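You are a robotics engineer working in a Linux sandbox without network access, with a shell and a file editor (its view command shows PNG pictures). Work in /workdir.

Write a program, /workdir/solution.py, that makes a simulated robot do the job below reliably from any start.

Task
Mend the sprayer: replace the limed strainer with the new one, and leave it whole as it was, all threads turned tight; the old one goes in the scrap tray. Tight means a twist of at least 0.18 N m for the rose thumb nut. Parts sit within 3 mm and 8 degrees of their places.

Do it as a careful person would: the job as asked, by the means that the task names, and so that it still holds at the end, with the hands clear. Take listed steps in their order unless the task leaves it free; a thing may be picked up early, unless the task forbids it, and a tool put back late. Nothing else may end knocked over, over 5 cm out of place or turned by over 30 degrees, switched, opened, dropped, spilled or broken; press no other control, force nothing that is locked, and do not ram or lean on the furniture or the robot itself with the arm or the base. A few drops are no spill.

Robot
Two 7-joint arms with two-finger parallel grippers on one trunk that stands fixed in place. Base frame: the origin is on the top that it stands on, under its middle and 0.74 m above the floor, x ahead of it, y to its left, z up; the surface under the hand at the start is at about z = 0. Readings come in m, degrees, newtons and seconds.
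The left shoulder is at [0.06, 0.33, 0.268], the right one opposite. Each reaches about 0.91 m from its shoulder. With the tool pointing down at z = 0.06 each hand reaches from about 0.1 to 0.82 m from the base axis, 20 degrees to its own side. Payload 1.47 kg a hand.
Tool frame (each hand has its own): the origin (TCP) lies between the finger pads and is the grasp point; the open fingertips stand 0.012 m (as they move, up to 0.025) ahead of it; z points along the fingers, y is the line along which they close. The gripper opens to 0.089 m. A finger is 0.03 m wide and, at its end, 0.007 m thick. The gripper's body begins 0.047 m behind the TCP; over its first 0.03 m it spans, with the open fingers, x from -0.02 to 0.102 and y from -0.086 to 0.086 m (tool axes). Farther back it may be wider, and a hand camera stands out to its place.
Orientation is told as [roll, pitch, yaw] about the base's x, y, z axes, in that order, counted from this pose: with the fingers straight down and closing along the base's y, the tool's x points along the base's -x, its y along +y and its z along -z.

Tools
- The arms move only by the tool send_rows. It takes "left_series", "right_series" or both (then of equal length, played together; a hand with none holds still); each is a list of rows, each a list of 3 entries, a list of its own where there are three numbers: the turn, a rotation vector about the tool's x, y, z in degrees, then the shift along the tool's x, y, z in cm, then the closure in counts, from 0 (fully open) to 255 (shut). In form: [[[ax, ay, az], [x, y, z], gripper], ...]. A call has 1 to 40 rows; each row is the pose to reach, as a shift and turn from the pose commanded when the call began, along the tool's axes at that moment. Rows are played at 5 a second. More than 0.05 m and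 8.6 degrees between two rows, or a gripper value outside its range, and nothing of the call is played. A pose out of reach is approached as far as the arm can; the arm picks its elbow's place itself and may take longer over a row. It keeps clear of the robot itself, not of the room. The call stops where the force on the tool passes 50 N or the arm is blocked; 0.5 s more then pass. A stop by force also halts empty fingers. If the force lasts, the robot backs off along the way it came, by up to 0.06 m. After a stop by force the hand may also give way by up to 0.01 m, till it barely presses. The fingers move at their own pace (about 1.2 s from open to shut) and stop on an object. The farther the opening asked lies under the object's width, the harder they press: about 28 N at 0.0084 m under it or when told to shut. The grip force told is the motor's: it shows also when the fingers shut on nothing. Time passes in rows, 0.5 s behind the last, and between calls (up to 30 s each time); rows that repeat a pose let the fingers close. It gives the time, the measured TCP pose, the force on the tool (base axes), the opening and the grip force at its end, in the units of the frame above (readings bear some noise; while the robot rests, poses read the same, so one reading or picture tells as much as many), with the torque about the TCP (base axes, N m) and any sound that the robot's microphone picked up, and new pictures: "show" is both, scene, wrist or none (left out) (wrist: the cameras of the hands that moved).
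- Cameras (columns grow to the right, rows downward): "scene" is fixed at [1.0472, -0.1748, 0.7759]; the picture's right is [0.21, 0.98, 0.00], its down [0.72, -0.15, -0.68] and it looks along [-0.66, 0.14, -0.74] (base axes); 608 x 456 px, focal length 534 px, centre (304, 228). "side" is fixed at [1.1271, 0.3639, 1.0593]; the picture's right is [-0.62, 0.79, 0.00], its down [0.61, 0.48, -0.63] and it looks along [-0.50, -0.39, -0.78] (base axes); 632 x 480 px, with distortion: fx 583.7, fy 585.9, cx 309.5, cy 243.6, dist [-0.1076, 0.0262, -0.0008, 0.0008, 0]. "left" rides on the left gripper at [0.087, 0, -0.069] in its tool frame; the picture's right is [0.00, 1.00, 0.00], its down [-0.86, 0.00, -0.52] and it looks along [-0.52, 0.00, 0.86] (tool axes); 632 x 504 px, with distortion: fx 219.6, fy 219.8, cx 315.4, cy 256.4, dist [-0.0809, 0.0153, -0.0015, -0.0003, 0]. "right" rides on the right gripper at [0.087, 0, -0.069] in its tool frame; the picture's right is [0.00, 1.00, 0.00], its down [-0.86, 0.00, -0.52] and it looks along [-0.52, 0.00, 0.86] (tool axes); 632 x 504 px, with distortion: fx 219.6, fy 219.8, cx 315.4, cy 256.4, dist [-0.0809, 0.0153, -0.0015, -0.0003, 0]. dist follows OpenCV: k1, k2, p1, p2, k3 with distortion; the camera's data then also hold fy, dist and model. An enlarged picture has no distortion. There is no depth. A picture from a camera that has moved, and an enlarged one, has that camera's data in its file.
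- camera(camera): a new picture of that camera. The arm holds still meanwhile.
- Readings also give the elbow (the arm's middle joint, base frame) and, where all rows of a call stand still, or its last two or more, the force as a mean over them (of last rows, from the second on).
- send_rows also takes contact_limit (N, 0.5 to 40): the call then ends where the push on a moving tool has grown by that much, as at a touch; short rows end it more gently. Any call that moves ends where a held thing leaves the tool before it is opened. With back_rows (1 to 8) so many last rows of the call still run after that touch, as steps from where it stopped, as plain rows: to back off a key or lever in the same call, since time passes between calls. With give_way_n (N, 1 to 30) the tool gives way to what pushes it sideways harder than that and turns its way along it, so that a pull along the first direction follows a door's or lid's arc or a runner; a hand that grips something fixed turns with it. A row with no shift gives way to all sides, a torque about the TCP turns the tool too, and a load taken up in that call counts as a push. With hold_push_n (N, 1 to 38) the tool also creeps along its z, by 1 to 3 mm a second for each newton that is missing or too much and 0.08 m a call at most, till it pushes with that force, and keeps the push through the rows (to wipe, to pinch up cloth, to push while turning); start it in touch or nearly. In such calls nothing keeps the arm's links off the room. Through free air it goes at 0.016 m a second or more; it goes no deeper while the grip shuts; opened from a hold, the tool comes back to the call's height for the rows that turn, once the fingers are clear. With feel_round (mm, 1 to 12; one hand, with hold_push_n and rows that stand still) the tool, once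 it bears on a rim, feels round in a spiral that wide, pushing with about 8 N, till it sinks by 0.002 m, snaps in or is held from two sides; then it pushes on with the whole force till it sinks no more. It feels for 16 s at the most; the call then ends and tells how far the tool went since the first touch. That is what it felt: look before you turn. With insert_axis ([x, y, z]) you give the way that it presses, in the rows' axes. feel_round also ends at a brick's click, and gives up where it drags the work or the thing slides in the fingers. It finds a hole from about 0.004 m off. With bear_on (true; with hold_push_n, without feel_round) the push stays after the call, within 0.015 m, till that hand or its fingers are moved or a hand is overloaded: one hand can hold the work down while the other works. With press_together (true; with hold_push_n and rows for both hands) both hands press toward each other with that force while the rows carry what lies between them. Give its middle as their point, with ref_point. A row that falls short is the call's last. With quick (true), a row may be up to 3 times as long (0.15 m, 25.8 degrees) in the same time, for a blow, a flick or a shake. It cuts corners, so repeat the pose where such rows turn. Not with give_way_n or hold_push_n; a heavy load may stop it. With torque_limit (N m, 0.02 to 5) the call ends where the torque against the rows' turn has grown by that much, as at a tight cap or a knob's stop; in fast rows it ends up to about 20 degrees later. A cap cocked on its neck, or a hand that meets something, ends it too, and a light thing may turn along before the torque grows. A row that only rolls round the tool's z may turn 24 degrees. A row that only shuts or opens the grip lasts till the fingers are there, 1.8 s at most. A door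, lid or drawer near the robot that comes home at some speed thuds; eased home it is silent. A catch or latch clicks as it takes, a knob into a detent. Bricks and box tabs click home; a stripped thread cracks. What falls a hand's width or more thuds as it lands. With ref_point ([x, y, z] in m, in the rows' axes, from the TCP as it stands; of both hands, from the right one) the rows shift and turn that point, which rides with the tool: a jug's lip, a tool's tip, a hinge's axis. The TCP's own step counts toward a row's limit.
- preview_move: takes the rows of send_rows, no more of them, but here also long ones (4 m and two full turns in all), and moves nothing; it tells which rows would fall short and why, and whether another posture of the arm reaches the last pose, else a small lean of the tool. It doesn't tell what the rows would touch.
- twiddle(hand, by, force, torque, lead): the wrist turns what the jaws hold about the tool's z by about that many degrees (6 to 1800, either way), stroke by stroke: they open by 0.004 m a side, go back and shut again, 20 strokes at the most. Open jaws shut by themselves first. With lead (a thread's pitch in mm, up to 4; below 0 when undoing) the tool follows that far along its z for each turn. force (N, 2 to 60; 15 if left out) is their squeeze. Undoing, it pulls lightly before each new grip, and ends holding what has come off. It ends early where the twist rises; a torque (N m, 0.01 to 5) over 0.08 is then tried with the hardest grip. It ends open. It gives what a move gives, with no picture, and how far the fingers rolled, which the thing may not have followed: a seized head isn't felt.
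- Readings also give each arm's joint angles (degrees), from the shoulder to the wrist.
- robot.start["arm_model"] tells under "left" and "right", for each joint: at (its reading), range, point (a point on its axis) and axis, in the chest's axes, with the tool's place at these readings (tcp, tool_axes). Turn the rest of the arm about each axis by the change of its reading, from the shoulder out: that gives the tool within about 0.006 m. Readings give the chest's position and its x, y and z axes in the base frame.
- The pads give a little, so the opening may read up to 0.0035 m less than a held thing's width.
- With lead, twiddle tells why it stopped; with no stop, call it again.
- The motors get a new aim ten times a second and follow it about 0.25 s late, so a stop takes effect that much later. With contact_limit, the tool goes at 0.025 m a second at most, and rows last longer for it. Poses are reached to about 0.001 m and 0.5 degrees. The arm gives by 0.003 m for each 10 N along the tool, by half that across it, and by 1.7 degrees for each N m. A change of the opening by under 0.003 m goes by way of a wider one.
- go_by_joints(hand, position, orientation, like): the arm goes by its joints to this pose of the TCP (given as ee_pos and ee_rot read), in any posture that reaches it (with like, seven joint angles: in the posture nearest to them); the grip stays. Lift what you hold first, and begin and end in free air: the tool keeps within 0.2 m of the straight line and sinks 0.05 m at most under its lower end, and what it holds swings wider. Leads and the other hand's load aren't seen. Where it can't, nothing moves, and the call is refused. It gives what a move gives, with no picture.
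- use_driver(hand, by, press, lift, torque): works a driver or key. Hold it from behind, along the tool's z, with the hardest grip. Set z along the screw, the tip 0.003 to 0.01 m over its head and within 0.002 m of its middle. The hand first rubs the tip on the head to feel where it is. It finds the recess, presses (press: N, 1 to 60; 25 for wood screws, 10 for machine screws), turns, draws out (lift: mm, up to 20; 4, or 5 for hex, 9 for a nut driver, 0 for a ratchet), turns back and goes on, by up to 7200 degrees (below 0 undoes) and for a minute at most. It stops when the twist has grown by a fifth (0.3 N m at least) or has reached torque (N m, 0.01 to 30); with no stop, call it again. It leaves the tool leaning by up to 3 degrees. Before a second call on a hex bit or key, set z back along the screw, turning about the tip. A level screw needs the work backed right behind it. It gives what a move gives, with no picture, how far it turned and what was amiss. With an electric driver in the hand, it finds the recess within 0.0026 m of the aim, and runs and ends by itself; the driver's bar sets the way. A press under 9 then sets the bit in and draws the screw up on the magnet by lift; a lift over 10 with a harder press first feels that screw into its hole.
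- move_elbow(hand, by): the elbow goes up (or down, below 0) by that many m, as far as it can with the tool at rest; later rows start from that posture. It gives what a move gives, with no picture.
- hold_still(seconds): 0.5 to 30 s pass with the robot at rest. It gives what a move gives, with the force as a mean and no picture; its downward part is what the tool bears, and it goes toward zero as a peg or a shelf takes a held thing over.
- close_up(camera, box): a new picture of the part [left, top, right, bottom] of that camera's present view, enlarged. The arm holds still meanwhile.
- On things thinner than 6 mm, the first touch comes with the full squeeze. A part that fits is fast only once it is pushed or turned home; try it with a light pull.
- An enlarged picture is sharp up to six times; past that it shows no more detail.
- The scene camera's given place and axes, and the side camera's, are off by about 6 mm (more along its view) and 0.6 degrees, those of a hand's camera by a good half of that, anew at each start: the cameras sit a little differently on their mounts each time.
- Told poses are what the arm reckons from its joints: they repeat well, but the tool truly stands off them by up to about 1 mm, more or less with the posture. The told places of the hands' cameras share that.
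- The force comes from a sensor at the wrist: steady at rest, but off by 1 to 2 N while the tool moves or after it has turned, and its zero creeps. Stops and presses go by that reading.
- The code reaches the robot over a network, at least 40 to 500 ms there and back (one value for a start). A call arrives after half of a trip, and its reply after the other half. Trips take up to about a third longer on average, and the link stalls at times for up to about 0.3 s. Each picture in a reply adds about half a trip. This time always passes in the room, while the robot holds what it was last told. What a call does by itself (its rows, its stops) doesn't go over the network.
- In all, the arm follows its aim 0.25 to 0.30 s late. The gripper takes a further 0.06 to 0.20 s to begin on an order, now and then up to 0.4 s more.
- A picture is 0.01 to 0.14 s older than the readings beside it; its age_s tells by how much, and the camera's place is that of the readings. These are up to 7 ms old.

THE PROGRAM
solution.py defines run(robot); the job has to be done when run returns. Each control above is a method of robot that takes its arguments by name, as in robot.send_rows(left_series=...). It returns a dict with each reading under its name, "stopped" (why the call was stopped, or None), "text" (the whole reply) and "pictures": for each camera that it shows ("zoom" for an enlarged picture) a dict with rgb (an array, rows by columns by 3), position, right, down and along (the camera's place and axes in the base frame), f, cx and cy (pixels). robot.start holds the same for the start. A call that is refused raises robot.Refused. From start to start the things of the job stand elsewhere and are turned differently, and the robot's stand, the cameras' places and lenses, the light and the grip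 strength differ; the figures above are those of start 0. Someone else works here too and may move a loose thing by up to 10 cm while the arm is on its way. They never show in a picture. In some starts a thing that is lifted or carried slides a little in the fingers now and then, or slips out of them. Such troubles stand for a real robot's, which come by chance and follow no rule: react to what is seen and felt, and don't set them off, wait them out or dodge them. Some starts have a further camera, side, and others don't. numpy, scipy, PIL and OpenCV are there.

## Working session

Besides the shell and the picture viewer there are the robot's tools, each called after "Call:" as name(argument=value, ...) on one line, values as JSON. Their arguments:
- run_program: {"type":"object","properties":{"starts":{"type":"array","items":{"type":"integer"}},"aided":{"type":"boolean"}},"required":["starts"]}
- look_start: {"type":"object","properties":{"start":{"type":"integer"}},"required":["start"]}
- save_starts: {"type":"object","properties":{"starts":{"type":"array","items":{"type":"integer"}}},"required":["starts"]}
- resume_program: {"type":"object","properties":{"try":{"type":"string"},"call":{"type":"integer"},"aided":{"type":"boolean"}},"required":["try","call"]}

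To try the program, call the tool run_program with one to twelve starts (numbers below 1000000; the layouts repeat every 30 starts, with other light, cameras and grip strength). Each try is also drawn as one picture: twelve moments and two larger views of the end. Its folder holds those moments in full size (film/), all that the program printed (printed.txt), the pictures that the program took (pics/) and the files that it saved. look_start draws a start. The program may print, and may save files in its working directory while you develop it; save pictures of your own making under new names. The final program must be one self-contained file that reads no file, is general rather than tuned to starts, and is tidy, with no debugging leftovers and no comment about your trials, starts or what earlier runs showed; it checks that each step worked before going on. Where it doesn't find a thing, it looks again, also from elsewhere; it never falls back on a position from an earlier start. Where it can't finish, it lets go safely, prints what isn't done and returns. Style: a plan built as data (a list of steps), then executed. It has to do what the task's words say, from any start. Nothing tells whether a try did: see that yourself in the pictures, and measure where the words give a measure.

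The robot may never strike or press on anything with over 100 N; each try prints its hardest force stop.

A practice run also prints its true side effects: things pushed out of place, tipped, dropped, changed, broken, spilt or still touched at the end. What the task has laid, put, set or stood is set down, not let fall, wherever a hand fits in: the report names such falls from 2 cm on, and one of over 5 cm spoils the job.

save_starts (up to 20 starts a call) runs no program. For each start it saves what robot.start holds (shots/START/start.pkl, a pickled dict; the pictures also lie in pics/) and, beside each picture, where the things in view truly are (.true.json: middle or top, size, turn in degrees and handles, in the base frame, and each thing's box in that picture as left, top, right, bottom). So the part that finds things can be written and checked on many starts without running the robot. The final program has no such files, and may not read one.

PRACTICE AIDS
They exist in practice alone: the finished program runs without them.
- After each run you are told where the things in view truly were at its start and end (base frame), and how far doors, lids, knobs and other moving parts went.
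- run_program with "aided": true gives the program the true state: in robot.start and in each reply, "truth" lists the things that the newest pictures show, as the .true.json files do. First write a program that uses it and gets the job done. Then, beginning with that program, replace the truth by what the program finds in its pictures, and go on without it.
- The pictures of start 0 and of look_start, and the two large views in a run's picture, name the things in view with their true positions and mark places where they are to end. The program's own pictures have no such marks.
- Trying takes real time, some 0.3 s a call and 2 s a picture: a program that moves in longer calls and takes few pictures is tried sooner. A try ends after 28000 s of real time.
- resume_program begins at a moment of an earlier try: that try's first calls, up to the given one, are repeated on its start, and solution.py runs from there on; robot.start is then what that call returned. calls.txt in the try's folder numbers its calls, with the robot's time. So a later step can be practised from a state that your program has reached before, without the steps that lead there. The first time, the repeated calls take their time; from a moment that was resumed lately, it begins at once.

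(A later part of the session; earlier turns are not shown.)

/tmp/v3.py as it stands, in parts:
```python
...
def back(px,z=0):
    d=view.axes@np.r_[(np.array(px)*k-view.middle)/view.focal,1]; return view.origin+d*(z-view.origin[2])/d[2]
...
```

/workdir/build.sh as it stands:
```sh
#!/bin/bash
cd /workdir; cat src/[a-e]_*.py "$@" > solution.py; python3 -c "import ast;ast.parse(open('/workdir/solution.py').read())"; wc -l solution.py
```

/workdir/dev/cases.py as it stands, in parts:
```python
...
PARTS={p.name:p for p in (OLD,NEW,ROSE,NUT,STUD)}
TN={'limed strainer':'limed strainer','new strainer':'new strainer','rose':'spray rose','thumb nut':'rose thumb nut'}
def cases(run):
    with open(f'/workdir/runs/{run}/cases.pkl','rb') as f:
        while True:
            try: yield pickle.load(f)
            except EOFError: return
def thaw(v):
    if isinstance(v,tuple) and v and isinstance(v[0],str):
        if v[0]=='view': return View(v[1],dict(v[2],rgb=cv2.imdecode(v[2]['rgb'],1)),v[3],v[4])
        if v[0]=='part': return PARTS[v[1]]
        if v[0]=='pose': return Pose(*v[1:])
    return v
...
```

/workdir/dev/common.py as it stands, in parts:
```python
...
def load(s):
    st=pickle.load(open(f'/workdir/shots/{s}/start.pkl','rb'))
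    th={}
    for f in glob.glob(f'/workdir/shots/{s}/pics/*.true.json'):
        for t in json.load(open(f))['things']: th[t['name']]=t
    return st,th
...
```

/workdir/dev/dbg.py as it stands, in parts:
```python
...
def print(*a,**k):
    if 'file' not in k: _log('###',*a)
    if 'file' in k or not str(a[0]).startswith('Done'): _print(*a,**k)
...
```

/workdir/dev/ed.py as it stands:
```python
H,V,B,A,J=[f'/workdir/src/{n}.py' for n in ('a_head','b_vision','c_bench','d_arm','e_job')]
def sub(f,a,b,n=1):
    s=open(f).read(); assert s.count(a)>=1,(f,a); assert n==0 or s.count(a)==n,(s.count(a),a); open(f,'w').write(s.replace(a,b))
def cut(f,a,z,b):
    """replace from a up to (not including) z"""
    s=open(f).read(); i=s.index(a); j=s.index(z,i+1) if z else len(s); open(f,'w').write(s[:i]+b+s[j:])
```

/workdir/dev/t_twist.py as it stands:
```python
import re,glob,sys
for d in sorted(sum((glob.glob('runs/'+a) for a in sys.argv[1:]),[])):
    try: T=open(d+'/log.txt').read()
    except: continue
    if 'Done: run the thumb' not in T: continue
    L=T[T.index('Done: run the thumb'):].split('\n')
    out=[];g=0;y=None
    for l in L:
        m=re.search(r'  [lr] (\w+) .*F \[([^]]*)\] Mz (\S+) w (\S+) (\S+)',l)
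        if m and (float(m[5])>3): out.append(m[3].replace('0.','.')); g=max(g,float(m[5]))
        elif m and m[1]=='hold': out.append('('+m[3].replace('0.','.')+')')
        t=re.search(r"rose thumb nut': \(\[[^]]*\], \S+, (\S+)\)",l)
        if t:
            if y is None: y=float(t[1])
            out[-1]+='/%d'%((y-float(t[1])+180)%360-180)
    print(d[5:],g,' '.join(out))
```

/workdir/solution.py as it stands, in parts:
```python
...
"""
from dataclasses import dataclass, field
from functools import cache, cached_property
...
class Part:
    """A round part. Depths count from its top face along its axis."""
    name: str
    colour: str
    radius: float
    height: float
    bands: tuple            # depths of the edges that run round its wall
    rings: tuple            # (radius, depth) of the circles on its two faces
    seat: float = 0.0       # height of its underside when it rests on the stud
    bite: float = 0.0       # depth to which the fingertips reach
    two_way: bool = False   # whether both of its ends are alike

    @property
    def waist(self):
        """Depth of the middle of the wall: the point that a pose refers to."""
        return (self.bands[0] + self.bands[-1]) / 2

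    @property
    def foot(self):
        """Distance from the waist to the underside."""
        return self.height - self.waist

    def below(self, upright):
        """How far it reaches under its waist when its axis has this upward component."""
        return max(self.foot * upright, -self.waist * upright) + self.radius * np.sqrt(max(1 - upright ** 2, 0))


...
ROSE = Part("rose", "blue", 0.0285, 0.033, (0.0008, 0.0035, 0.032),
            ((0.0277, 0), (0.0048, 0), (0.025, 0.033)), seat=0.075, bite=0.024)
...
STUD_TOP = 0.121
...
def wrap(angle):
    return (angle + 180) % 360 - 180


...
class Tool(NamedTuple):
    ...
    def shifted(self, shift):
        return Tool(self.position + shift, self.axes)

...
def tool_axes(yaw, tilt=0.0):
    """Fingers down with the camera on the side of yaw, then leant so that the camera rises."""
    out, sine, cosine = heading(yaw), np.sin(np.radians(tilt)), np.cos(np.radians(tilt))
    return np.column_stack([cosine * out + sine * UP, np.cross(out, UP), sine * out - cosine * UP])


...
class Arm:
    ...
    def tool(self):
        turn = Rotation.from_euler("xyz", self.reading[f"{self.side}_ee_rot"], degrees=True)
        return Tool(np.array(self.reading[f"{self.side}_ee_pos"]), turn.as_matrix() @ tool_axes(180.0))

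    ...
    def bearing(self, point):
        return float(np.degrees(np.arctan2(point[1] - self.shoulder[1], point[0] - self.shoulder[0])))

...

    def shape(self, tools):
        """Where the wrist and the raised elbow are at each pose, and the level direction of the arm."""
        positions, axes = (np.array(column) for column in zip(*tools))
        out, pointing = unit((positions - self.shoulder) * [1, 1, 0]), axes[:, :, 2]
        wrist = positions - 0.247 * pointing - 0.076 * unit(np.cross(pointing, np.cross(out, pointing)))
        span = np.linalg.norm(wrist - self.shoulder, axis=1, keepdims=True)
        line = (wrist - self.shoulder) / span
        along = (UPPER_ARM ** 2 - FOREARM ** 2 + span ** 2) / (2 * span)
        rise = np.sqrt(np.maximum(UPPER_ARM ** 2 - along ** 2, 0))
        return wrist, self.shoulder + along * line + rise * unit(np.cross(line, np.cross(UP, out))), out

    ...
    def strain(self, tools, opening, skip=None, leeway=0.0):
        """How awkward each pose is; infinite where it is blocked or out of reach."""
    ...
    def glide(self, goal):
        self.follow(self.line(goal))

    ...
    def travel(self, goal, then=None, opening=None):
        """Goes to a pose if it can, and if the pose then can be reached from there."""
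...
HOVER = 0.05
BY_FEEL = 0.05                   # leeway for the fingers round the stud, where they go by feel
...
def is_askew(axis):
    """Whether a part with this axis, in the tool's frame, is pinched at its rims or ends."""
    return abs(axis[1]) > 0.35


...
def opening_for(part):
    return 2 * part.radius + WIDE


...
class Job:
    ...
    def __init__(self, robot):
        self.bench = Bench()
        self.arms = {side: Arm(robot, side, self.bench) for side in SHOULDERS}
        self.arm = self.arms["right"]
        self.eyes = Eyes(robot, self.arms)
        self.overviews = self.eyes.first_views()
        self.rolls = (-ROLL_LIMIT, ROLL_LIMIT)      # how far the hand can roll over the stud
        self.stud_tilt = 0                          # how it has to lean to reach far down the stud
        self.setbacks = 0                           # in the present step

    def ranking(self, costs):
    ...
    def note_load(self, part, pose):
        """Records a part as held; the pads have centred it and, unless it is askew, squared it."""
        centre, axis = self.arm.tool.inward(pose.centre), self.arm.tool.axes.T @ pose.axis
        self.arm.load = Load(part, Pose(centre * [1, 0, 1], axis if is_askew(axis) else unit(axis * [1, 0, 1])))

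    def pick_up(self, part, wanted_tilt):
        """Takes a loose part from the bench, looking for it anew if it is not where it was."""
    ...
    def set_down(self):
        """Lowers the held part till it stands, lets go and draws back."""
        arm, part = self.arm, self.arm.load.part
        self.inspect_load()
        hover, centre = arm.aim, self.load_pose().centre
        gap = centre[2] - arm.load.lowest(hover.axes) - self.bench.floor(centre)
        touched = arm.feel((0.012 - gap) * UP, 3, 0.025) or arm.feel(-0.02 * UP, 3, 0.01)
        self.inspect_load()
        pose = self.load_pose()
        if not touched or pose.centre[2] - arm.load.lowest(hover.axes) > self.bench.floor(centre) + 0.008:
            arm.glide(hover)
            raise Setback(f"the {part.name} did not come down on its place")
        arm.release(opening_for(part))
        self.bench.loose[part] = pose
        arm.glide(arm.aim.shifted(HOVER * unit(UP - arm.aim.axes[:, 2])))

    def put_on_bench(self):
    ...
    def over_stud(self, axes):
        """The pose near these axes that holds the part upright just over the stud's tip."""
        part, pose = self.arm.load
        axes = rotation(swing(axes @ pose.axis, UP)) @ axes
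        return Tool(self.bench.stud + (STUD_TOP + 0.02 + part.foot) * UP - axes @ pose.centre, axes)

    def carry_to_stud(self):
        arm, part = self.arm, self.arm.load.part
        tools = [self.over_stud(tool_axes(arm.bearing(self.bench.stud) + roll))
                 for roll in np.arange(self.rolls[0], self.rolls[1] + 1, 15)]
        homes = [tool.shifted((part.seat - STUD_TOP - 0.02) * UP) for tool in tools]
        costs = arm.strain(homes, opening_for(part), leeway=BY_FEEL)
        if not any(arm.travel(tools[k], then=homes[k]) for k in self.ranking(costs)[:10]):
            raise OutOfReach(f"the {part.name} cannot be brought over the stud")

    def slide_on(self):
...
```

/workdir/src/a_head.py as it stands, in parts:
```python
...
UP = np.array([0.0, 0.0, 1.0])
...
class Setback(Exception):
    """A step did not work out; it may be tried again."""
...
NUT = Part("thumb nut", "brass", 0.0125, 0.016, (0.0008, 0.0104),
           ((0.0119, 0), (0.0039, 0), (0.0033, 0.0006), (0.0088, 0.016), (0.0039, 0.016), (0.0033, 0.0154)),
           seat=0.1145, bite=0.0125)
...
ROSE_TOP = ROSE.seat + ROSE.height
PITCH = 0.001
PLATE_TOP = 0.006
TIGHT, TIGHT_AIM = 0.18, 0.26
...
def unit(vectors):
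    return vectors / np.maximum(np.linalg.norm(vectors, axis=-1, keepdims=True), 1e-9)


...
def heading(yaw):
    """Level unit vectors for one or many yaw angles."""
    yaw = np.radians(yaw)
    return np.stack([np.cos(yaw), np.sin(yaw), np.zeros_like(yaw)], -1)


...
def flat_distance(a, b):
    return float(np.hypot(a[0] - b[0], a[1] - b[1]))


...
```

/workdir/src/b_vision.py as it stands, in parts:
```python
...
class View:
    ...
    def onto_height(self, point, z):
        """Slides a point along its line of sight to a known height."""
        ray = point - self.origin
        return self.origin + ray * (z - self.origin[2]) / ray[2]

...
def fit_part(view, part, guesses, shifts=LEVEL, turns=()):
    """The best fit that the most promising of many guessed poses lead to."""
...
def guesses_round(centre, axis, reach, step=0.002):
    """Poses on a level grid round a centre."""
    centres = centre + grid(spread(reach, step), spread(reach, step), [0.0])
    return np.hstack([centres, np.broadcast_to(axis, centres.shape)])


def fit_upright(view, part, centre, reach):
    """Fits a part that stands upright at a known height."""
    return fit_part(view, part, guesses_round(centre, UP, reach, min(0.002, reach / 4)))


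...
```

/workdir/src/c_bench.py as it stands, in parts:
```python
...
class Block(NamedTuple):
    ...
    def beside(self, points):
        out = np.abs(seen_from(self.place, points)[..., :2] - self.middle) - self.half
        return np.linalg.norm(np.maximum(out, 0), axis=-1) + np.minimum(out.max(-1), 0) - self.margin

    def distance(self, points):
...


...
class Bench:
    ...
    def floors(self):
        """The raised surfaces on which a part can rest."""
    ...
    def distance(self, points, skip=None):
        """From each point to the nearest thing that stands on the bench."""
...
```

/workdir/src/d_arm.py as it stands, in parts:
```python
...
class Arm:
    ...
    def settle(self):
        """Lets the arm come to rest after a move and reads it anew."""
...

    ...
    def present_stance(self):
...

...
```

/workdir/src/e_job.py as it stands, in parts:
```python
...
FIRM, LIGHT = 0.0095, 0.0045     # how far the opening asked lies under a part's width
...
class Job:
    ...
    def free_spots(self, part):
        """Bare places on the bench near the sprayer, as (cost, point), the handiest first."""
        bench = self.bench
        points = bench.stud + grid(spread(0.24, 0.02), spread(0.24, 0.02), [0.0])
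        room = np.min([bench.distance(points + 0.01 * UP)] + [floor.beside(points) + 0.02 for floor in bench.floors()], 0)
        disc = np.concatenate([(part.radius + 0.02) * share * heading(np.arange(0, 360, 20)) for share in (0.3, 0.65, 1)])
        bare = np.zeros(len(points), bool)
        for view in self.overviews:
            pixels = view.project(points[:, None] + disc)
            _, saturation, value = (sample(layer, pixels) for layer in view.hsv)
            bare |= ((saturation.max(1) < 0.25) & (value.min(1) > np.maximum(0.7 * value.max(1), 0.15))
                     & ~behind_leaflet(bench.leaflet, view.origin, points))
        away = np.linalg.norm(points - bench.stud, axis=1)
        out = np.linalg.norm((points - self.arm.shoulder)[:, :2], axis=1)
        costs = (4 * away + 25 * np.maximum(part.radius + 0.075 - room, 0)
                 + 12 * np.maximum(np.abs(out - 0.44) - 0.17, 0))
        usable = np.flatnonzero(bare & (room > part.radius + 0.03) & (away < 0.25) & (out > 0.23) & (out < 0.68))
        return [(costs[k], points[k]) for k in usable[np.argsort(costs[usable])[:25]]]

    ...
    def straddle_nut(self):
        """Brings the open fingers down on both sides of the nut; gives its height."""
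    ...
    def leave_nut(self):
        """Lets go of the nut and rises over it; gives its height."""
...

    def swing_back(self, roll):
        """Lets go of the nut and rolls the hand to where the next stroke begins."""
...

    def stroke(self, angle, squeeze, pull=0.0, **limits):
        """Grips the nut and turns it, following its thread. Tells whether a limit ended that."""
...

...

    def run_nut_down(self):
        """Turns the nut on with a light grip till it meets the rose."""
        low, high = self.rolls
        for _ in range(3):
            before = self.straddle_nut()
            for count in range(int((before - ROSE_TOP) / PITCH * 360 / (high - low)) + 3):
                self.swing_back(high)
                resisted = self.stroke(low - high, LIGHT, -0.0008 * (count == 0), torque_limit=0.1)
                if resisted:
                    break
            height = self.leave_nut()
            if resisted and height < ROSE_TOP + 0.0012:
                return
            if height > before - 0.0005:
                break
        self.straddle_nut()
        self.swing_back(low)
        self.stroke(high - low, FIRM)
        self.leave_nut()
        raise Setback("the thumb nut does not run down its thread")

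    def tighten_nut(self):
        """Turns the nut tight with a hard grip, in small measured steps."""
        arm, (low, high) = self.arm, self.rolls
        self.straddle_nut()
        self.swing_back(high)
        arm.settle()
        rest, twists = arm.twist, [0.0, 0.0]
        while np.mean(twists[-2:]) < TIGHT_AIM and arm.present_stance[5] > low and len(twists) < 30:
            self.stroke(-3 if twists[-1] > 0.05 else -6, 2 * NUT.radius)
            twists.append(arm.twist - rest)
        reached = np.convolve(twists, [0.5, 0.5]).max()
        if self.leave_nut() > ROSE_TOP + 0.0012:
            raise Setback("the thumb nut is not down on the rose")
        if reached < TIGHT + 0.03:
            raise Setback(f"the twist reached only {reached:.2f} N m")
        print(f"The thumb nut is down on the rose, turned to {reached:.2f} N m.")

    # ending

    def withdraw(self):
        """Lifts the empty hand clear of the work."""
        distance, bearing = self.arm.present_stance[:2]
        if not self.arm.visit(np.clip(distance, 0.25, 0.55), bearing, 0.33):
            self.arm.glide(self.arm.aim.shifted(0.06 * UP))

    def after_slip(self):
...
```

```bash
cd /workdir && python3 - <<'E'
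exec(open('dev/ed.py').read())
cut(J,"    def run_nut_down(self):","    # ending",'''    def run_nut_down(self):
        """Turns the nut on with a light grip till it meets the rose. A nut that binds is turned back."""
        arm, (low, high) = self.arm, self.rolls
        before, turned = self.straddle_nut(), 0.0
        while turned < 360 * ((before - ROSE_TOP) / PITCH + 1.5):
            self.swing_back(high)
            resisted = self.stroke(low - high, LIGHT, -0.0008 * (turned == 0), torque_limit=0.1)
            angle = high - arm.present_stance[5]
            # The twist that is read drifts as the hand rolls, so only an early stop counts.
            if resisted and angle < 55:
                break
            turned += angle
        height = self.leave_nut()
        if height < NUT_DOWN:
            return
        if height > before - 0.0005:
            self.straddle_nut()
            self.swing_back(low)
            self.stroke(high - low, FIRM)
            self.leave_nut()
        raise Setback("the thumb nut has not run down its thread")

    def tighten_nut(self):
        """Turns the nut tight with a hard grip, in small steps, each measured against the empty hand."""
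        arm, (low, high) = self.arm, self.rolls
        self.straddle_nut()
        self.swing_back(high)
        arm.settle()
        rest, twists = arm.twist, [0.0, 0.0]
        while np.mean(twists[-2:]) < TIGHT_AIM and arm.present_stance[5] > low and len(twists) < 30:
            self.stroke(-3 if twists[-1] > 0.05 else -6, 2 * NUT.radius)
            twists.append(arm.twist - rest)
        if self.leave_nut() > NUT_DOWN:
            raise Setback("the thumb nut is not down on the rose")
        reached = np.convolve(twists, [0.5, 0.5]).max() - max(arm.twist - rest, 0)
        if reached < TIGHT + 0.05 / (1 + self.setbacks):
            raise Setback(f"the twist reached only {reached:.2f} N m")
        print(f"The thumb nut is down on the rose, turned to {reached:.2f} N m.")

''')
sub(H,"PITCH = 0.001\n","NUT_DOWN = ROSE_TOP + 0.0011     # under this height the nut counts as resting on the rose\nPITCH = 0.001\n")
E
./build.sh dev/dbg.py
```

```text
1983 solution.py
```

Call:
run_program(starts=[36,42,43,44,45,46,47,48,49], aided=true)

```text
start 36: the program ran to its end; ended at 470 s after 292 calls; force stops 0; side effects: none; picture: runs/020_start36/film.png
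truly, at the start (base frame, m): new strainer middle [0.214, -0.248, 0.011], turned 89.0 degrees; spray rose middle [0.1, -0.15, 0.092], turned 0.0 degrees; rose thumb nut middle [0.1, -0.15, 0.116], turned 0.0 degrees; gun scrap top [0.189, 0.155, 0.004], turned 118.0 degrees
truly, at the end (base frame, m): new strainer middle [0.101, -0.15, 0.092], turned 157.0 degrees; spray rose middle [0.1, -0.15, 0.092], turned 0.0 degrees; rose thumb nut middle [0.1, -0.15, 0.116], turned -116.0 degrees; limed strainer middle [0.192, 0.158, 0.015], turned -3.0 degrees; gun scrap top [0.189, 0.155, 0.004], turned 118.0 degrees; leaflet middle [-0.217, -0.072, 0.133], turned 74.0 degrees; scrap tray middle [0.189, 0.155, 0.014], turned 118.0 degrees
The thumb nut is down on the rose, turned to 0.24 N m.
cpu 21

start 42: the program ran to its end; ended at 558 s after 271 calls; force stops 0; side effects: none; picture: runs/020_start42/film.png
truly, at the start (base frame, m): new strainer middle [0.384, -0.021, 0.011], turned 175.0 degrees; spray rose middle [0.5, -0.05, 0.092], turned -90.0 degrees; rose thumb nut middle [0.5, -0.05, 0.116], turned -90.0 degrees; gun scrap top [0.727, -0.179, 0.004], turned 0.0 degrees; leaflet middle [0.649, 0.192, 0.133], turned -3.0 degrees
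truly, at the end (base frame, m): new strainer middle [0.5, -0.049, 0.092], turned 164.0 degrees; spray rose middle [0.5, -0.051, 0.092], turned -91.0 degrees; rose thumb nut middle [0.5, -0.05, 0.116], turned 157.0 degrees; limed strainer middle [0.728, -0.175, 0.015], turned -177.0 degrees; gun scrap top [0.727, -0.179, 0.004], turned 0.0 degrees; leaflet middle [0.649, 0.192, 0.133], turned -3.0 degrees; scrap tray middle [0.727, -0.179, 0.014], turned 0.0 degrees
The thumb nut is down on the rose, turned to 0.30 N m.
cpu 17

start 43: the program ran to its end; ended at 434 s after 276 calls; force stops 0; side effects: none; picture: runs/020_start43/film.png
truly, at the start (base frame, m): new strainer middle [0.332, -0.083, 0.011], turned 168.0 degrees; spray rose middle [0.25, -0.1, 0.092], turned -180.0 degrees; rose thumb nut middle [0.25, -0.1, 0.116], turned -180.0 degrees; gun scrap top [0.195, -0.373, 0.004], turned -80.0 degrees; leaflet middle [0.55, -0.095, 0.133], turned -73.0 degrees; scrap tray middle [0.195, -0.373, 0.014], turned -80.0 degrees
truly, at the end (base frame, m): new strainer middle [0.251, -0.1, 0.092], turned 177.0 degrees; spray rose middle [0.25, -0.1, 0.092], turned -180.0 degrees; rose thumb nut middle [0.25, -0.1, 0.116], turned 67.0 degrees; limed strainer middle [0.195, -0.372, 0.015], turned 112.0 degrees; gun scrap top [0.195, -0.373, 0.004], turned -80.0 degrees; leaflet middle [0.55, -0.095, 0.133], turned -73.0 degrees; scrap tray middle [0.195, -0.373, 0.014], turned -80.0 degrees
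The thumb nut is down on the rose, turned to 0.28 N m.
cpu 24

start 44: the program ran to its end; ended at 709 s after 402 calls; force stops 0; side effects: none; picture: runs/020_start44/film.png
truly, at the start (base frame, m): new strainer middle [0.105, -0.112, 0.011], turned -67.0 degrees; spray rose middle [0.25, -0.15, 0.092], turned -180.0 degrees; rose thumb nut middle [0.25, -0.15, 0.116], turned -180.0 degrees; gun scrap top [0.254, -0.452, 0.004], turned -69.0 degrees; leaflet middle [0.483, -0.282, 0.133], turned -93.0 degrees; scrap tray middle [0.254, -0.452, 0.014], turned -69.0 degrees
truly, at the end (base frame, m): spray rose middle [0.25, -0.149, 0.092], turned 172.0 degrees; rose thumb nut middle [0.25, -0.15, 0.116], turned -130.0 degrees; limed strainer middle [0.259, -0.453, 0.015], turned 89.0 degrees; gun scrap top [0.254, -0.452, 0.004], turned -69.0 degrees; leaflet middle [0.483, -0.282, 0.133], turned -93.0 degrees; scrap tray middle [0.254, -0.452, 0.014], turned -69.0 degrees
Setback while trying to undo the thumb nut and lay it aside: the thumb nut left the fingers.
Setback while trying to put the thumb nut back: the thumb nut left the fingers.
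Setback while trying to put the thumb nut back: the fingers did not get hold of the thumb nut.
The thumb nut is down on the rose, turned to 0.32 N m.
cpu 34

start 45: the program ran to its end; ended at 522 s after 308 calls; force stops 0; side effects: none; picture: runs/020_start45/film.png
truly, at the start (base frame, m): new strainer middle [0.808, 0.094, 0.011], turned -32.0 degrees; spray rose middle [0.6, 0.05, 0.092], turned 90.0 degrees; rose thumb nut middle [0.6, 0.05, 0.116], turned 90.0 degrees; gun scrap top [0.28, -0.026, 0.004], turned -153.0 degrees; leaflet middle [0.61, -0.218, 0.133], turned -164.0 degrees; scrap tray middle [0.28, -0.026, 0.014], turned -153.0 degrees
truly, at the end (base frame, m): new strainer middle [0.601, 0.05, 0.092], turned 3.0 degrees; spray rose middle [0.6, 0.05, 0.092], turned 89.0 degrees; rose thumb nut middle [0.6, 0.05, 0.116], turned -21.0 degrees; limed strainer middle [0.281, -0.03, 0.015], turned -74.0 degrees; gun scrap top [0.28, -0.027, 0.004], turned -153.0 degrees; leaflet middle [0.61, -0.218, 0.133], turned -164.0 degrees; scrap tray middle [0.28, -0.027, 0.014], turned -153.0 degrees
The thumb nut is down on the rose, turned to 0.34 N m.
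cpu 23

start 46: the program ran to its end; ended at 459 s after 267 calls; force stops 0; side effects: none; picture: runs/020_start46/film.png
truly, at the start (base frame, m): new strainer middle [0.292, -0.151, 0.011], turned 78.0 degrees; spray rose middle [0.5, -0.05, 0.092], turned -90.0 degrees; rose thumb nut middle [0.5, -0.05, 0.116], turned -90.0 degrees; gun scrap top [0.847, -0.122, 0.004], turned 23.0 degrees; leaflet middle [0.537, 0.206, 0.133], turned 17.0 degrees
truly, at the end (base frame, m): new strainer middle [0.501, -0.05, 0.092], turned 74.0 degrees; spray rose middle [0.5, -0.05, 0.092], turned -91.0 degrees; rose thumb nut middle [0.5, -0.05, 0.116], turned 160.0 degrees; limed strainer middle [0.847, -0.121, 0.015], turned 118.0 degrees; gun scrap top [0.847, -0.122, 0.004], turned 23.0 degrees; leaflet middle [0.537, 0.206, 0.133], turned 17.0 degrees
The thumb nut is down on the rose, turned to 0.27 N m.
cpu 19

start 47: the program ran to its end; ended at 542 s after 313 calls; force stops 0; side effects: none; picture: runs/020_start47/film.png
truly, at the start (base frame, m): new strainer middle [0.302, 0.221, 0.011], turned 31.0 degrees; spray rose middle [0.248, 0.177, 0.092], turned 135.0 degrees; rose thumb nut middle [0.248, 0.177, 0.116], turned 135.0 degrees; gun scrap top [0.093, -0.145, 0.004], turned -123.0 degrees; leaflet middle [0.493, 0.047, 0.133], turned -148.0 degrees
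truly, at the end (base frame, m): new strainer middle [0.248, 0.176, 0.092], turned 6.0 degrees; spray rose middle [0.248, 0.176, 0.092], turned 129.0 degrees; rose thumb nut middle [0.248, 0.177, 0.116], turned 31.0 degrees; limed strainer middle [0.097, -0.147, 0.015], turned -1.0 degrees; gun scrap top [0.093, -0.145, 0.004], turned -123.0 degrees; leaflet middle [0.493, 0.047, 0.133], turned -148.0 degrees
The thumb nut is down on the rose, turned to 0.27 N m.
cpu 22

start 48: the program ran to its end; ended at 414 s after 268 calls; force stops 0; side effects: none; picture: runs/020_start48/film.png
truly, at the start (base frame, m): new strainer middle [0.418, -0.181, 0.011], turned -39.0 degrees; spray rose middle [0.4, -0.05, 0.092], turned -90.0 degrees; rose thumb nut middle [0.4, -0.05, 0.116], turned -90.0 degrees; gun scrap top [0.718, -0.086, 0.004], turned 7.0 degrees; leaflet middle [0.406, 0.163, 0.133], turned 19.0 degrees
truly, at the end (base frame, m): new strainer middle [0.399, -0.05, 0.092], turned -22.0 degrees; spray rose middle [0.4, -0.05, 0.092], turned -90.0 degrees; rose thumb nut middle [0.4, -0.05, 0.116], turned 155.0 degrees; limed strainer middle [0.719, -0.086, 0.015], turned -177.0 degrees; gun scrap top [0.718, -0.086, 0.004], turned 7.0 degrees; leaflet middle [0.406, 0.163, 0.133], turned 19.0 degrees
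The thumb nut is down on the rose, turned to 0.33 N m.
cpu 18

start 49: the program ran to its end; ended at 498 s after 278 calls; force stops 0; side effects: none; picture: runs/020_start49/film.png
truly, at the start (base frame, m): new strainer middle [0.246, 0.021, 0.011], turned 179.0 degrees; spray rose middle [0.177, -0.106, 0.092], turned -135.0 degrees; rose thumb nut middle [0.177, -0.106, 0.116], turned -135.0 degrees; gun scrap top [0.266, -0.356, 0.004], turned -14.0 degrees; leaflet middle [0.501, 0.043, 0.133], turned -33.0 degrees; scrap tray middle [0.266, -0.356, 0.014], turned -14.0 degrees
truly, at the end (base frame, m): new strainer middle [0.177, -0.107, 0.092], turned 179.0 degrees; spray rose middle [0.176, -0.106, 0.092], turned -134.0 degrees; rose thumb nut middle [0.177, -0.106, 0.116], turned 113.0 degrees; limed strainer middle [0.268, -0.353, 0.015], turned -156.0 degrees; gun scrap top [0.266, -0.356, 0.004], turned -14.0 degrees; scrap tray middle [0.266, -0.356, 0.014], turned -14.0 degrees; leaflet middle [0.501, 0.043, 0.133], turned -33.0 degrees
The thumb nut is down on the rose, turned to 0.27 N m.
cpu 26
```

```bash
cd /workdir; grep -n '###' runs/020_start44/log.txt | cut -c1-150; grep "new strainer'" runs/020_start44/log.txt | tail -1 | cut -c1-200; python3 dev/t_twist.py '020_*'
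```

```text
10:[2 0] ### Done: find the things on the bench.
15:[11 20.6] ### Done: bring a hand over the sprayer.
37:[32 51.3] ### Done: measure the sprayer.
100:[81 168.4] ### Setback while trying to undo the thumb nut and lay it aside: the thumb nut left the fingers.
139:[118 215.6] ### Done: undo the thumb nut and lay it aside.
173:[143 255.7] ### Done: lift the rose off and lay it aside.
210:[168 297.9] ### Done: put the limed strainer in the scrap tray.
250:[198 353.9] ### Done: put the new strainer on the stud.
282:[220 393.3] ### Done: put the rose back.
298:[232 412.7] ### Setback while trying to put the thumb nut back: the thumb nut left the fingers.
322:[258 448.6] ### Setback while trying to put the thumb nut back: the fingers did not get hold of the thumb nut.
439:[353 595.1] ### Done: put the thumb nut back.
478:[381 677.6] ### Done: run the thumb nut down its thread.
505:[400 705.5] ### The thumb nut is down on the rose, turned to 0.32 N m.
506:[400 705.5] ### Done: turn the thumb nut tight.
508:[402 708.5] ### Done: take the hand clear.
509:[402 708.5] ### cpu 34
[191 345.9]      TRUTH {'new strainer': ([0.251, -0.15, 0.092], 0, -101.0)}
020_start36 28.4 (.07) (-.07) .14/0 .13/3 .16/5 .22/7 (-.05)
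020_start42 28.5 (-.13) (.13) .27/0 .25/2 .28/5 .29/7 .32/9 .32/11 .36/13 .39/15 .48/17 (.08)
020_start43 28.0 (.0) (-.01) .21/0 .24/3 .23/5 .31/7 (-.01)
020_start44 28.2 (-.14) (.12) .22 .19 .29/0 .34/2 .35/4 .32/6 .4/8 .47/10 (.09)
020_start45 28.4 (-.02) (.01) .08 .09 .2/0 .14/2 .26/5 .18/7 .33/9 .37/11 (.01)
020_start46 28.0 (.02) (-.03) .11/0 .12/2 .15/5 .13/7 .21/9 .24/11 .29/13 (-.01)
020_start47 28.5 (.0) (.0) .12/0 .12/3 .15/5 .2/8 .25/10 .28/12 (-.01)
020_start48 28.4 (.03) (-.01) .03/0 .1/6 .11/8 .12/11 .15/13 .17/15 .18/17 .27/19 .21/21 .28/23 .36/25 (-.02)
020_start49 28.3 (.0) (-.01) .1 .13/0 .19/2 .19/4 .21/7 .27/9 .27/11 (.0)
```

```bash
cd /workdir && W=150 ./lg 020_start44 228 345 | grep -v ' hold \| move ' | grep 'TRUTH\|fit_\|###\|hover\|inspect' | cut -c1-140
```

```text
[228 407.4] TRUTH {rose thumb nut: ([.25 -.028 .038] 0 126.0)}
[229 408.9] TRUTH {rose thumb nut: ([.25 -.029 .038] 0 126.0)}
[230 408.9] fit_held right thumb nut -> Fit([ .2486 -.0288 .0402] [0. 0. 1.] e=.41 c=.78) .2s
[230 408.9] inspect_load -> True ([.0009 .0001 .0177] [-.0035 -0. -1. ]) .2s
[232 412.7] TRUTH {rose thumb nut: ([.24 -.088 .011] 167 179.0)}
[232 412.7] ### Setback while trying to put the thumb nut back: the thumb nut left the fingers.
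[239 417.0] fit_resting right thumb nut -> Fit([ .2387 -.0886 .0094] [ 0. -.19 -.98] e=.48 c=.64) 1.2s
[243 424.2] fit_resting right thumb nut -> Fit([ .2392 -.0882 .0104] [0. 0. 1.] e=.44 c=.91) .1s
[246 429.5] hover_for thumb nut -> (1.8592 98.4668 -15 .043 ) .0s
[248 431.0] fit_resting right thumb nut -> Fit([ .2388 -.09 .0081] [ .01 -.21 -.98] e=.49 c=.86) 1.2s
[251 436.2] hover_for thumb nut -> (7.5192 91.7166 -30 .032 ) .0s
[253 437.7] fit_resting right thumb nut -> Fit([ .2386 -.0893 .0087] [ .01 -.2 -.98] e=.45 c=.89) 1.3s
[255 444.0] TRUTH {rose thumb nut: ([.292 -.04 .008] 180 -175.0)}
[263 450.1] fit_resting right thumb nut -> Fit([ .2899 -.0417 .0056] [ 0. 0. -1.] e=.44 c=.94) .4s
[267 458.4] fit_resting right thumb nut -> Fit([ .2906 -.0393 .0104] [0. 0. 1.] e=.43 c=.93) .1s
[270 462.9] hover_for thumb nut -> (.0319 111.5737 0 .043 ) .0s
[272 464.4] fit_resting right thumb nut -> Fit([ .2908 -.0403 .0056] [ 0. 0. -1.] e=.46 c=.84) .4s
[275 468.8] hover_for thumb nut -> (6.7085 111.4579 -30 .043 ) .0s
[277 470.2] fit_resting right thumb nut -> Fit([ .2909 -.0407 .0056] [ 0. 0. -1.] e=.44 c=.98) .4s
[281 479.9] TRUTH {rose thumb nut: ([.291 -.04 .043] 180 -175.0)}
[283 481.4] fit_held right thumb nut -> Fit([ .2903 -.0409 .04 ] [ 0. 0. -1.] e=.38 c=.74) .3s
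[283 481.4] inspect_load -> True ([ .0122 -.0001 .0238] [ .506 -0. .8625]) .3s
[288 492.7] TRUTH {rose thumb nut: ([.192 -.029 .069] 90 -68.0)}
[289 494.3] TRUTH {rose thumb nut: ([.191 -.03 .069] 90 -68.0)}
[290 495.8] TRUTH {rose thumb nut: ([.192 -.03 .069] 90 -68.0)}
[291 495.8] fit_held right thumb nut -> Fit([ .1888 -.0307 .0689] [-.93 -.37 0. ] e=.38 c=.49) .3s
[291 495.8] inspect_load -> True ([ .0123 -.0002 .0238] [ .506 -0. .8625]) .3s
[292 499.1] TRUTH {rose thumb nut: ([.192 -.029 .036] 90 -68.0)}
[293 501.7] TRUTH {rose thumb nut: ([.192 -.03 .024] 90 -68.0)}
[295 503.2] fit_held right thumb nut -> Fit([ .1891 -.0305 .0238] [-.93 -.37 0. ] e=.40 c=.73) .2s
[295 503.2] inspect_load -> True ([ .012 -.0002 .0239] [ .506 -0. .8625]) .2s
[296 505.5] TRUTH {rose thumb nut: ([.193 -.033 .013] 90 -61.0)}
[300 512.7] hover_for thumb nut -> (2.917 -158.0412 -30 .043 ) .0s
[302 514.2] fit_resting right thumb nut -> Fit([ .1916 -.0343 .0125] [-.89 -.46 -0. ] e=.43 c=.82) .3s
[305 518.1] hover_for thumb nut -> (3.2103 -152.8114 -30 .043 ) .0s
[307 519.7] fit_resting right thumb nut -> Fit([ .191 -.0344 .0125] [-.89 -.45 -0. ] e=.44 c=.85) .3s
[310 526.8] TRUTH {rose thumb nut: ([.194 -.033 .012] 90 -63.0)}
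[311 528.9] TRUTH {rose thumb nut: ([.193 -.033 .041] 90 -63.0)}
[312 530.4] TRUTH {rose thumb nut: ([.193 -.033 .04] 90 -63.0)}
[313 530.4] fit_held right thumb nut -> Fit([ .1906 -.0345 .0402] [-.89 -.45 -0. ] e=.47 c=.62) .3s
[313 530.4] inspect_load -> True ([.0042 .0001 .0212] [ .8669 0. -.4985]) .4s
[318 537.9] TRUTH {rose thumb nut: ([.19 -.03 .062] 0 -83.0)}
[319 539.4] TRUTH {rose thumb nut: ([.19 -.03 .061] 0 -83.0)}
[320 539.4] fit_held right thumb nut -> Fit([ .1894 -.03 .0639] [ 0. -0. 1.] e=.49 c=.62) .3s
[320 539.4] inspect_load -> True ([ .0042 -.0001 .0211] [ .8669 0. -.4985]) .4s
[321 542.7] TRUTH {rose thumb nut: ([.19 -.031 .028] 0 -83.0)}
[322 545.3] TRUTH {rose thumb nut: ([.19 -.03 .016] 0 -83.0)}
[324 546.8] fit_held right thumb nut -> Fit([ .1894 -.0307 .0186] [ 0. -0. 1.] e=.49 c=.64) .4s
[324 546.8] inspect_load -> True ([ .0042 -.0002 .0211] [ .8669 0. -.4985]) .4s
[325 549.3] TRUTH {rose thumb nut: ([.19 -.031 .008] 0 -84.0)}
[328 554.1] hover_for thumb nut -> (.0131 201.6178 0 .043 ) .0s
[330 555.6] fit_resting right thumb nut -> Fit([ .1894 -.0312 .0104] [0. 0. 1.] e=.50 c=.84) .1s
[334 565.0] TRUTH {rose thumb nut: ([.19 -.031 .039] 0 -84.0)}
[335 566.5] TRUTH {rose thumb nut: ([.19 -.031 .038] 0 -84.0)}
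[336 566.5] fit_held right thumb nut -> Fit([ .1887 -.0315 .0409] [-0. 0. 1.] e=.38 c=.81) .2s
[336 566.5] inspect_load -> True ([.0009 0. .0179] [-.0035 0. -1. ]) .2s
[338 571.5] TRUTH {rose thumb nut: ([.251 -.15 .149] 0 -107.0)}
[339 572.9] TRUTH {rose thumb nut: ([.251 -.149 .149] 0 -106.0)}
[341 574.4] fit_held right thumb nut -> Fit([ .2519 -.1493 .1493] [-.01 -0. 1. ] e=.43 c=.83) .2s
[341 574.4] inspect_load -> True ([-.0013 .0001 .0199] [ .0045 0. -1. ]) .2s
[342 576.3] TRUTH {rose thumb nut: ([.249 -.15 .144] 1 -107.0)}
[343 579.0] TRUTH {rose thumb nut: ([.249 -.15 .128] 0 -106.0)}
[345 580.6] fit_upright right thumb nut -> Fit([ .2543 -.1501 .1249] [0. 0. 1.] e=.22 c=.86) .1s
```

```bash
cd /workdir && cat dev/t_cases.py; sed -n 1,40p dev/cases.py
```

```text
import sys,time; runs=sys.argv[1:]; sys.argv=['x']
__name__='m'
exec(open('dev/cases.py').read())
import collections
st=collections.defaultdict(list)
for run in runs:
  for c in cases(run):
    a=[thaw(v) for v in c['args']]; part=a[1]
    if part is STUD or not np.any(c['args'][0][4]): continue
    t=time.time(); fit=globals()[c['f']](*a); t=time.time()-t
    tr=c['truth'].get(TN[part.name])
    mid=fit.pose.centre-(part.height/2-part.waist)*fit.pose.axis
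    err=np.linalg.norm(mid-tr[0])*1000; terr=abs(angle_between(fit.pose.axis,UP)-tr[1])
    st[c['f'],part.name].append((fit.edge,fit.colour,err,t))
    if err>1.8 or terr>4 or not fit.good: print(run,c['n'],c['f'],part.name,'e%.2f c%.2f err %.1f tilt %.0f'%(fit.edge,fit.colour,err,terr),mid,tr)
for k,v in st.items():
    v=np.array(v); print(k,len(v),'edge',v[:,0].min().round(2),v[:,0].mean().round(2),'col',v[:,1].min().round(2),'err',v[:,2].mean().round(1),v[:,2].max().round(1),'t',v[:,3].max().round(1))
import sys,pickle,glob
exec(''.join(open(f'/workdir/src/{n}.py').read() for n in ('a_head','b_vision','c_bench','d_arm','e_job')))
np.set_printoptions(precision=4,suppress=True,linewidth=200)
PARTS={p.name:p for p in (OLD,NEW,ROSE,NUT,STUD)}
TN={'limed strainer':'limed strainer','new strainer':'new strainer','rose':'spray rose','thumb nut':'rose thumb nut'}
def cases(run):
    with open(f'/workdir/runs/{run}/cases.pkl','rb') as f:
        while True:
            try: yield pickle.load(f)
            except EOFError: return
def thaw(v):
    if isinstance(v,tuple) and v and isinstance(v[0],str):
        if v[0]=='view': return View(v[1],dict(v[2],rgb=cv2.imdecode(v[2]['rgb'],1)),v[3],v[4])
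        if v[0]=='part': return PARTS[v[1]]
        if v[0]=='pose': return Pose(*v[1:])
    return v
def draw(view,part=None,pose=None,label=''):
    im=np.ascontiguousarray(np.clip(view.image*255,0,255).astype(np.uint8))
    if pose is not None:
        sight=view.origin-pose.centre; rise=sight@pose.axis; near=unit(sight-rise*pose.axis)
        F=np.stack([near,np.cross(pose.axis,near),pose.axis])
        P,_,N=outline(part)[0]; P=P[np.sum(unit(F@sight-P)[:,None]*N,2).max(1)>0.12]
        for p in view.project(pose.centre+P@F): cv2.circle(im,tuple(int(round(v)) for v in p),2,(255,0,255),-1)
    cv2.putText(im,label,(5,22),0,0.75,(255,255,0),2)
    return im
def sheet(ims,cols=4,w=380,out='/workdir/pics/m.png'):
    h=int(w*0.8); rows=-(-len(ims)//cols); S=np.zeros((rows*h,cols*w,3),np.uint8)
    for k,im in enumerate(ims):
        s=min(w/im.shape[1],h/im.shape[0]); r=cv2.resize(im,(int(im.shape[1]*s),int(im.shape[0]*s)),interpolation=cv2.INTER_AREA)
        S[k//cols*h:k//cols*h+r.shape[0],k%cols*w:k%cols*w+r.shape[1]]=r
    cv2.imwrite(out,S[...,::-1])
if __name__=='__main__':
    ims=[]
    for spec in sys.argv[1:]:
        run,ns=spec.split(':'); ns=[int(n) for n in ns.split(',')]
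        for c in cases(run):
            if c['n'] in ns:
                a=[thaw(v) for v in c['args']]
                try: fit=globals()[c['f']](*a)
                except Exception as e: print('ERR',e); ims.append(draw(a[0],label=str(c['n']))); continue
```

```bash
cd /workdir && cat > dev/t_flip.py <<'E'
import sys,time,os; runs=sys.argv[1:]; sys.argv=['x']
__name__='m'
exec(open('dev/cases.py').read())
import collections
from multiprocessing import Pool
cv2.setNumThreads(1)
st=collections.defaultdict(list)
for run in runs:
  run=os.path.basename(run)
  if not os.path.exists(f'runs/{run}/cases.pkl'): continue
  for c in cases(run):
    if c['f']!='fit_resting' or c['args'][1][1] not in('thumb nut','rose'): continue
    part=PARTS[c['args'][1][1]]; tr=c['truth'].get(TN[part.name])
    if tr is None or 25<tr[1]<155: continue
    view,part,near,reach,floor=[thaw(v) for v in c['args']]
    if flat_distance(near,tr[0])>0.025 or abs(floor+part.height/2-tr[0][2])>0.01: continue
    up=fit_upright(view,part,view.onto_height(near,floor+part.foot),reach)
    dn=fit_part(view,part,guesses_round(view.onto_height(near,floor+part.waist),-UP,reach,reach/8))
    el=np.degrees(np.arcsin(unit(view.origin-near)[2]))
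    st[part.name,tr[1]>90].append((round(dn.merit-up.merit,2),round(up.edge,2),int(el),run[:3]+run[9:],c['n']))
for k,v in st.items():
    v.sort(); print(k,len(v),v[-8:] if not k[1] else v)
E
python3 dev/t_flip.py runs/01[2-9]_* runs/020_*; nproc; df -h /workdir | tail -1
```

```text
('thumb nut', False) 102 [(-0.07, 0.2, 73, '01733', 141), (-0.05, 0.15, 73, '01733', 97), (-0.05, 0.15, 73, '01733', 167), (-0.04, 0.15, 72, '01733', 184), (-0.03, 0.14, 56, '01733', 175), (-0.02, 0.12, 73, '01733', 198), (0.02, 0.16, 56, '01733', 105), (0.03, 0.09, 57, '01733', 113)]
('rose', False) 69 [(-0.1, 0.43, 57, '02045', 204), (-0.1, 0.43, 58, '02048', 115), (-0.09, 0.42, 56, '01431', 236), (-0.09, 0.42, 56, '02044', 202), (-0.09, 0.42, 57, '02046', 179), (-0.09, 0.43, 58, '02043', 118), (-0.08, 0.44, 58, '01434', 188), (-0.08, 0.44, 58, '02043', 187)]
('thumb nut', True) 8 [(-0.08, 0.44, 82, '02044', 243), (-0.02, 0.39, 67, '02044', 239), (-0.0, 0.43, 82, '02044', 267), (0.06, 0.27, 46, '02044', 248), (0.08, 0.22, 32, '02044', 253), (0.22, 0.23, 38, '02044', 263), (0.22, 0.25, 57, '02044', 272), (0.26, 0.18, 31, '02044', 277)]
2
/dev/vda        252G  4.1G   78G   6% /
```

```bash
cd /workdir && python3 - <<'E'
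exec(open('dev/ed.py').read())
sub(A,'''    def shape(self, tools):''','''    @property
    def yaw(self):
        _, bearing, *_, roll = self.present_stance
        return bearing + roll

    def shape(self, tools):''')
sub(J,'''        self.setbacks = 0                           # in the present step
''','''        self.yaws = defaultdict(float)              # how far each part has turned, less the hand's yaw if held
        self.setbacks = 0                           # in the present step
''')
sub(H,"from dataclasses import","from collections import defaultdict\nfrom dataclasses import")
sub(J,'''axis if is_askew(axis) else unit(axis * [1, 0, 1])))
''','''axis if is_askew(axis) else unit(axis * [1, 0, 1])))
        self.yaws[part] -= self.arm.yaw
''')
sub(J,'''        self.bench.loose[part] = pose
        arm.glide(arm.aim.shifted(HOVER''','''        self.bench.loose[part] = pose
        self.yaws[part] += arm.yaw
        arm.glide(arm.aim.shifted(HOVER''')
cut(J,"    def carry_to_stud(self):","        if not any(arm.travel(tools[k], then=homes[k])",'''    def carry_to_stud(self):
        """Brings the held part over the stud; the rose, if it can be, turned as it was at first."""
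        arm, part, (low, high) = self.arm, self.arm.load.part, self.rolls
        turns = np.array([turn for turn in np.arange(-180, 180, 15)
                          if low <= wrap(turn - self.yaws[part] - arm.bearing(self.bench.stud)) <= high])
        tools = [self.over_stud(tool_axes(turn - self.yaws[part])) for turn in turns]
        homes = [tool.shifted((part.seat - STUD_TOP - 0.02) * UP) for tool in tools]
        costs = arm.strain(homes, opening_for(part), leeway=BY_FEEL) + (part is ROSE) * np.abs(turns) / 100
''')
E
./build.sh; awk 'length>120{print FILENAME":"FNR": "length}' src/*.py; python3 -m pyflakes solution.py 2>&1 | head; python3 - <<'E'
import re,ast
s=open('/workdir/solution.py').read()
t=ast.parse(s)
names=set()
for n in ast.walk(t):
    if isinstance(n,(ast.FunctionDef,ast.ClassDef)): names.add(n.name)
for n in t.body:
    if isinstance(n,ast.Assign):
        for x in ast.walk(n.targets[0]):
            if isinstance(x,ast.Name): names.add(x.id)
print([n for n in names if len(re.findall(r'\b'+n+r'\b',s))<2])
# unused locals
for f in ast.walk(t):
    if isinstance(f,ast.FunctionDef):
        st={x.id for x in ast.walk(f) if isinstance(x,ast.Name) and isinstance(x.ctx,ast.Store)}|{a.arg for a in f.args.args}
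        ld={x.id for x in ast.walk(f) if isinstance(x,ast.Name) and isinstance(x.ctx,ast.Load)}
        u=st-ld-{'_','self'}
        if u: print(f.name,u)
E
```

```text
1903 solution.py
src/e_job.py:441: 122
src/e_job.py:442: 122
python3.13: No module named pyflakes
[]
```

```bash
cd /workdir && python3 - <<'E'
exec(open('dev/ed.py').read())
cut(J,"        room = np.min([bench.distance(points + 0.01","        bare = np.zeros",'''        room = np.min([bench.distance(points + 0.01 * UP),
                       *(floor.beside(points) + 0.02 for floor in bench.floors())], 0)
        ring = (part.radius + 0.02) * heading(np.arange(0, 360, 20))
        disc = np.concatenate([0.3 * ring, 0.65 * ring, ring])
''')
E
./build.sh dev/dbg.py
```

```text
1996 solution.py
```

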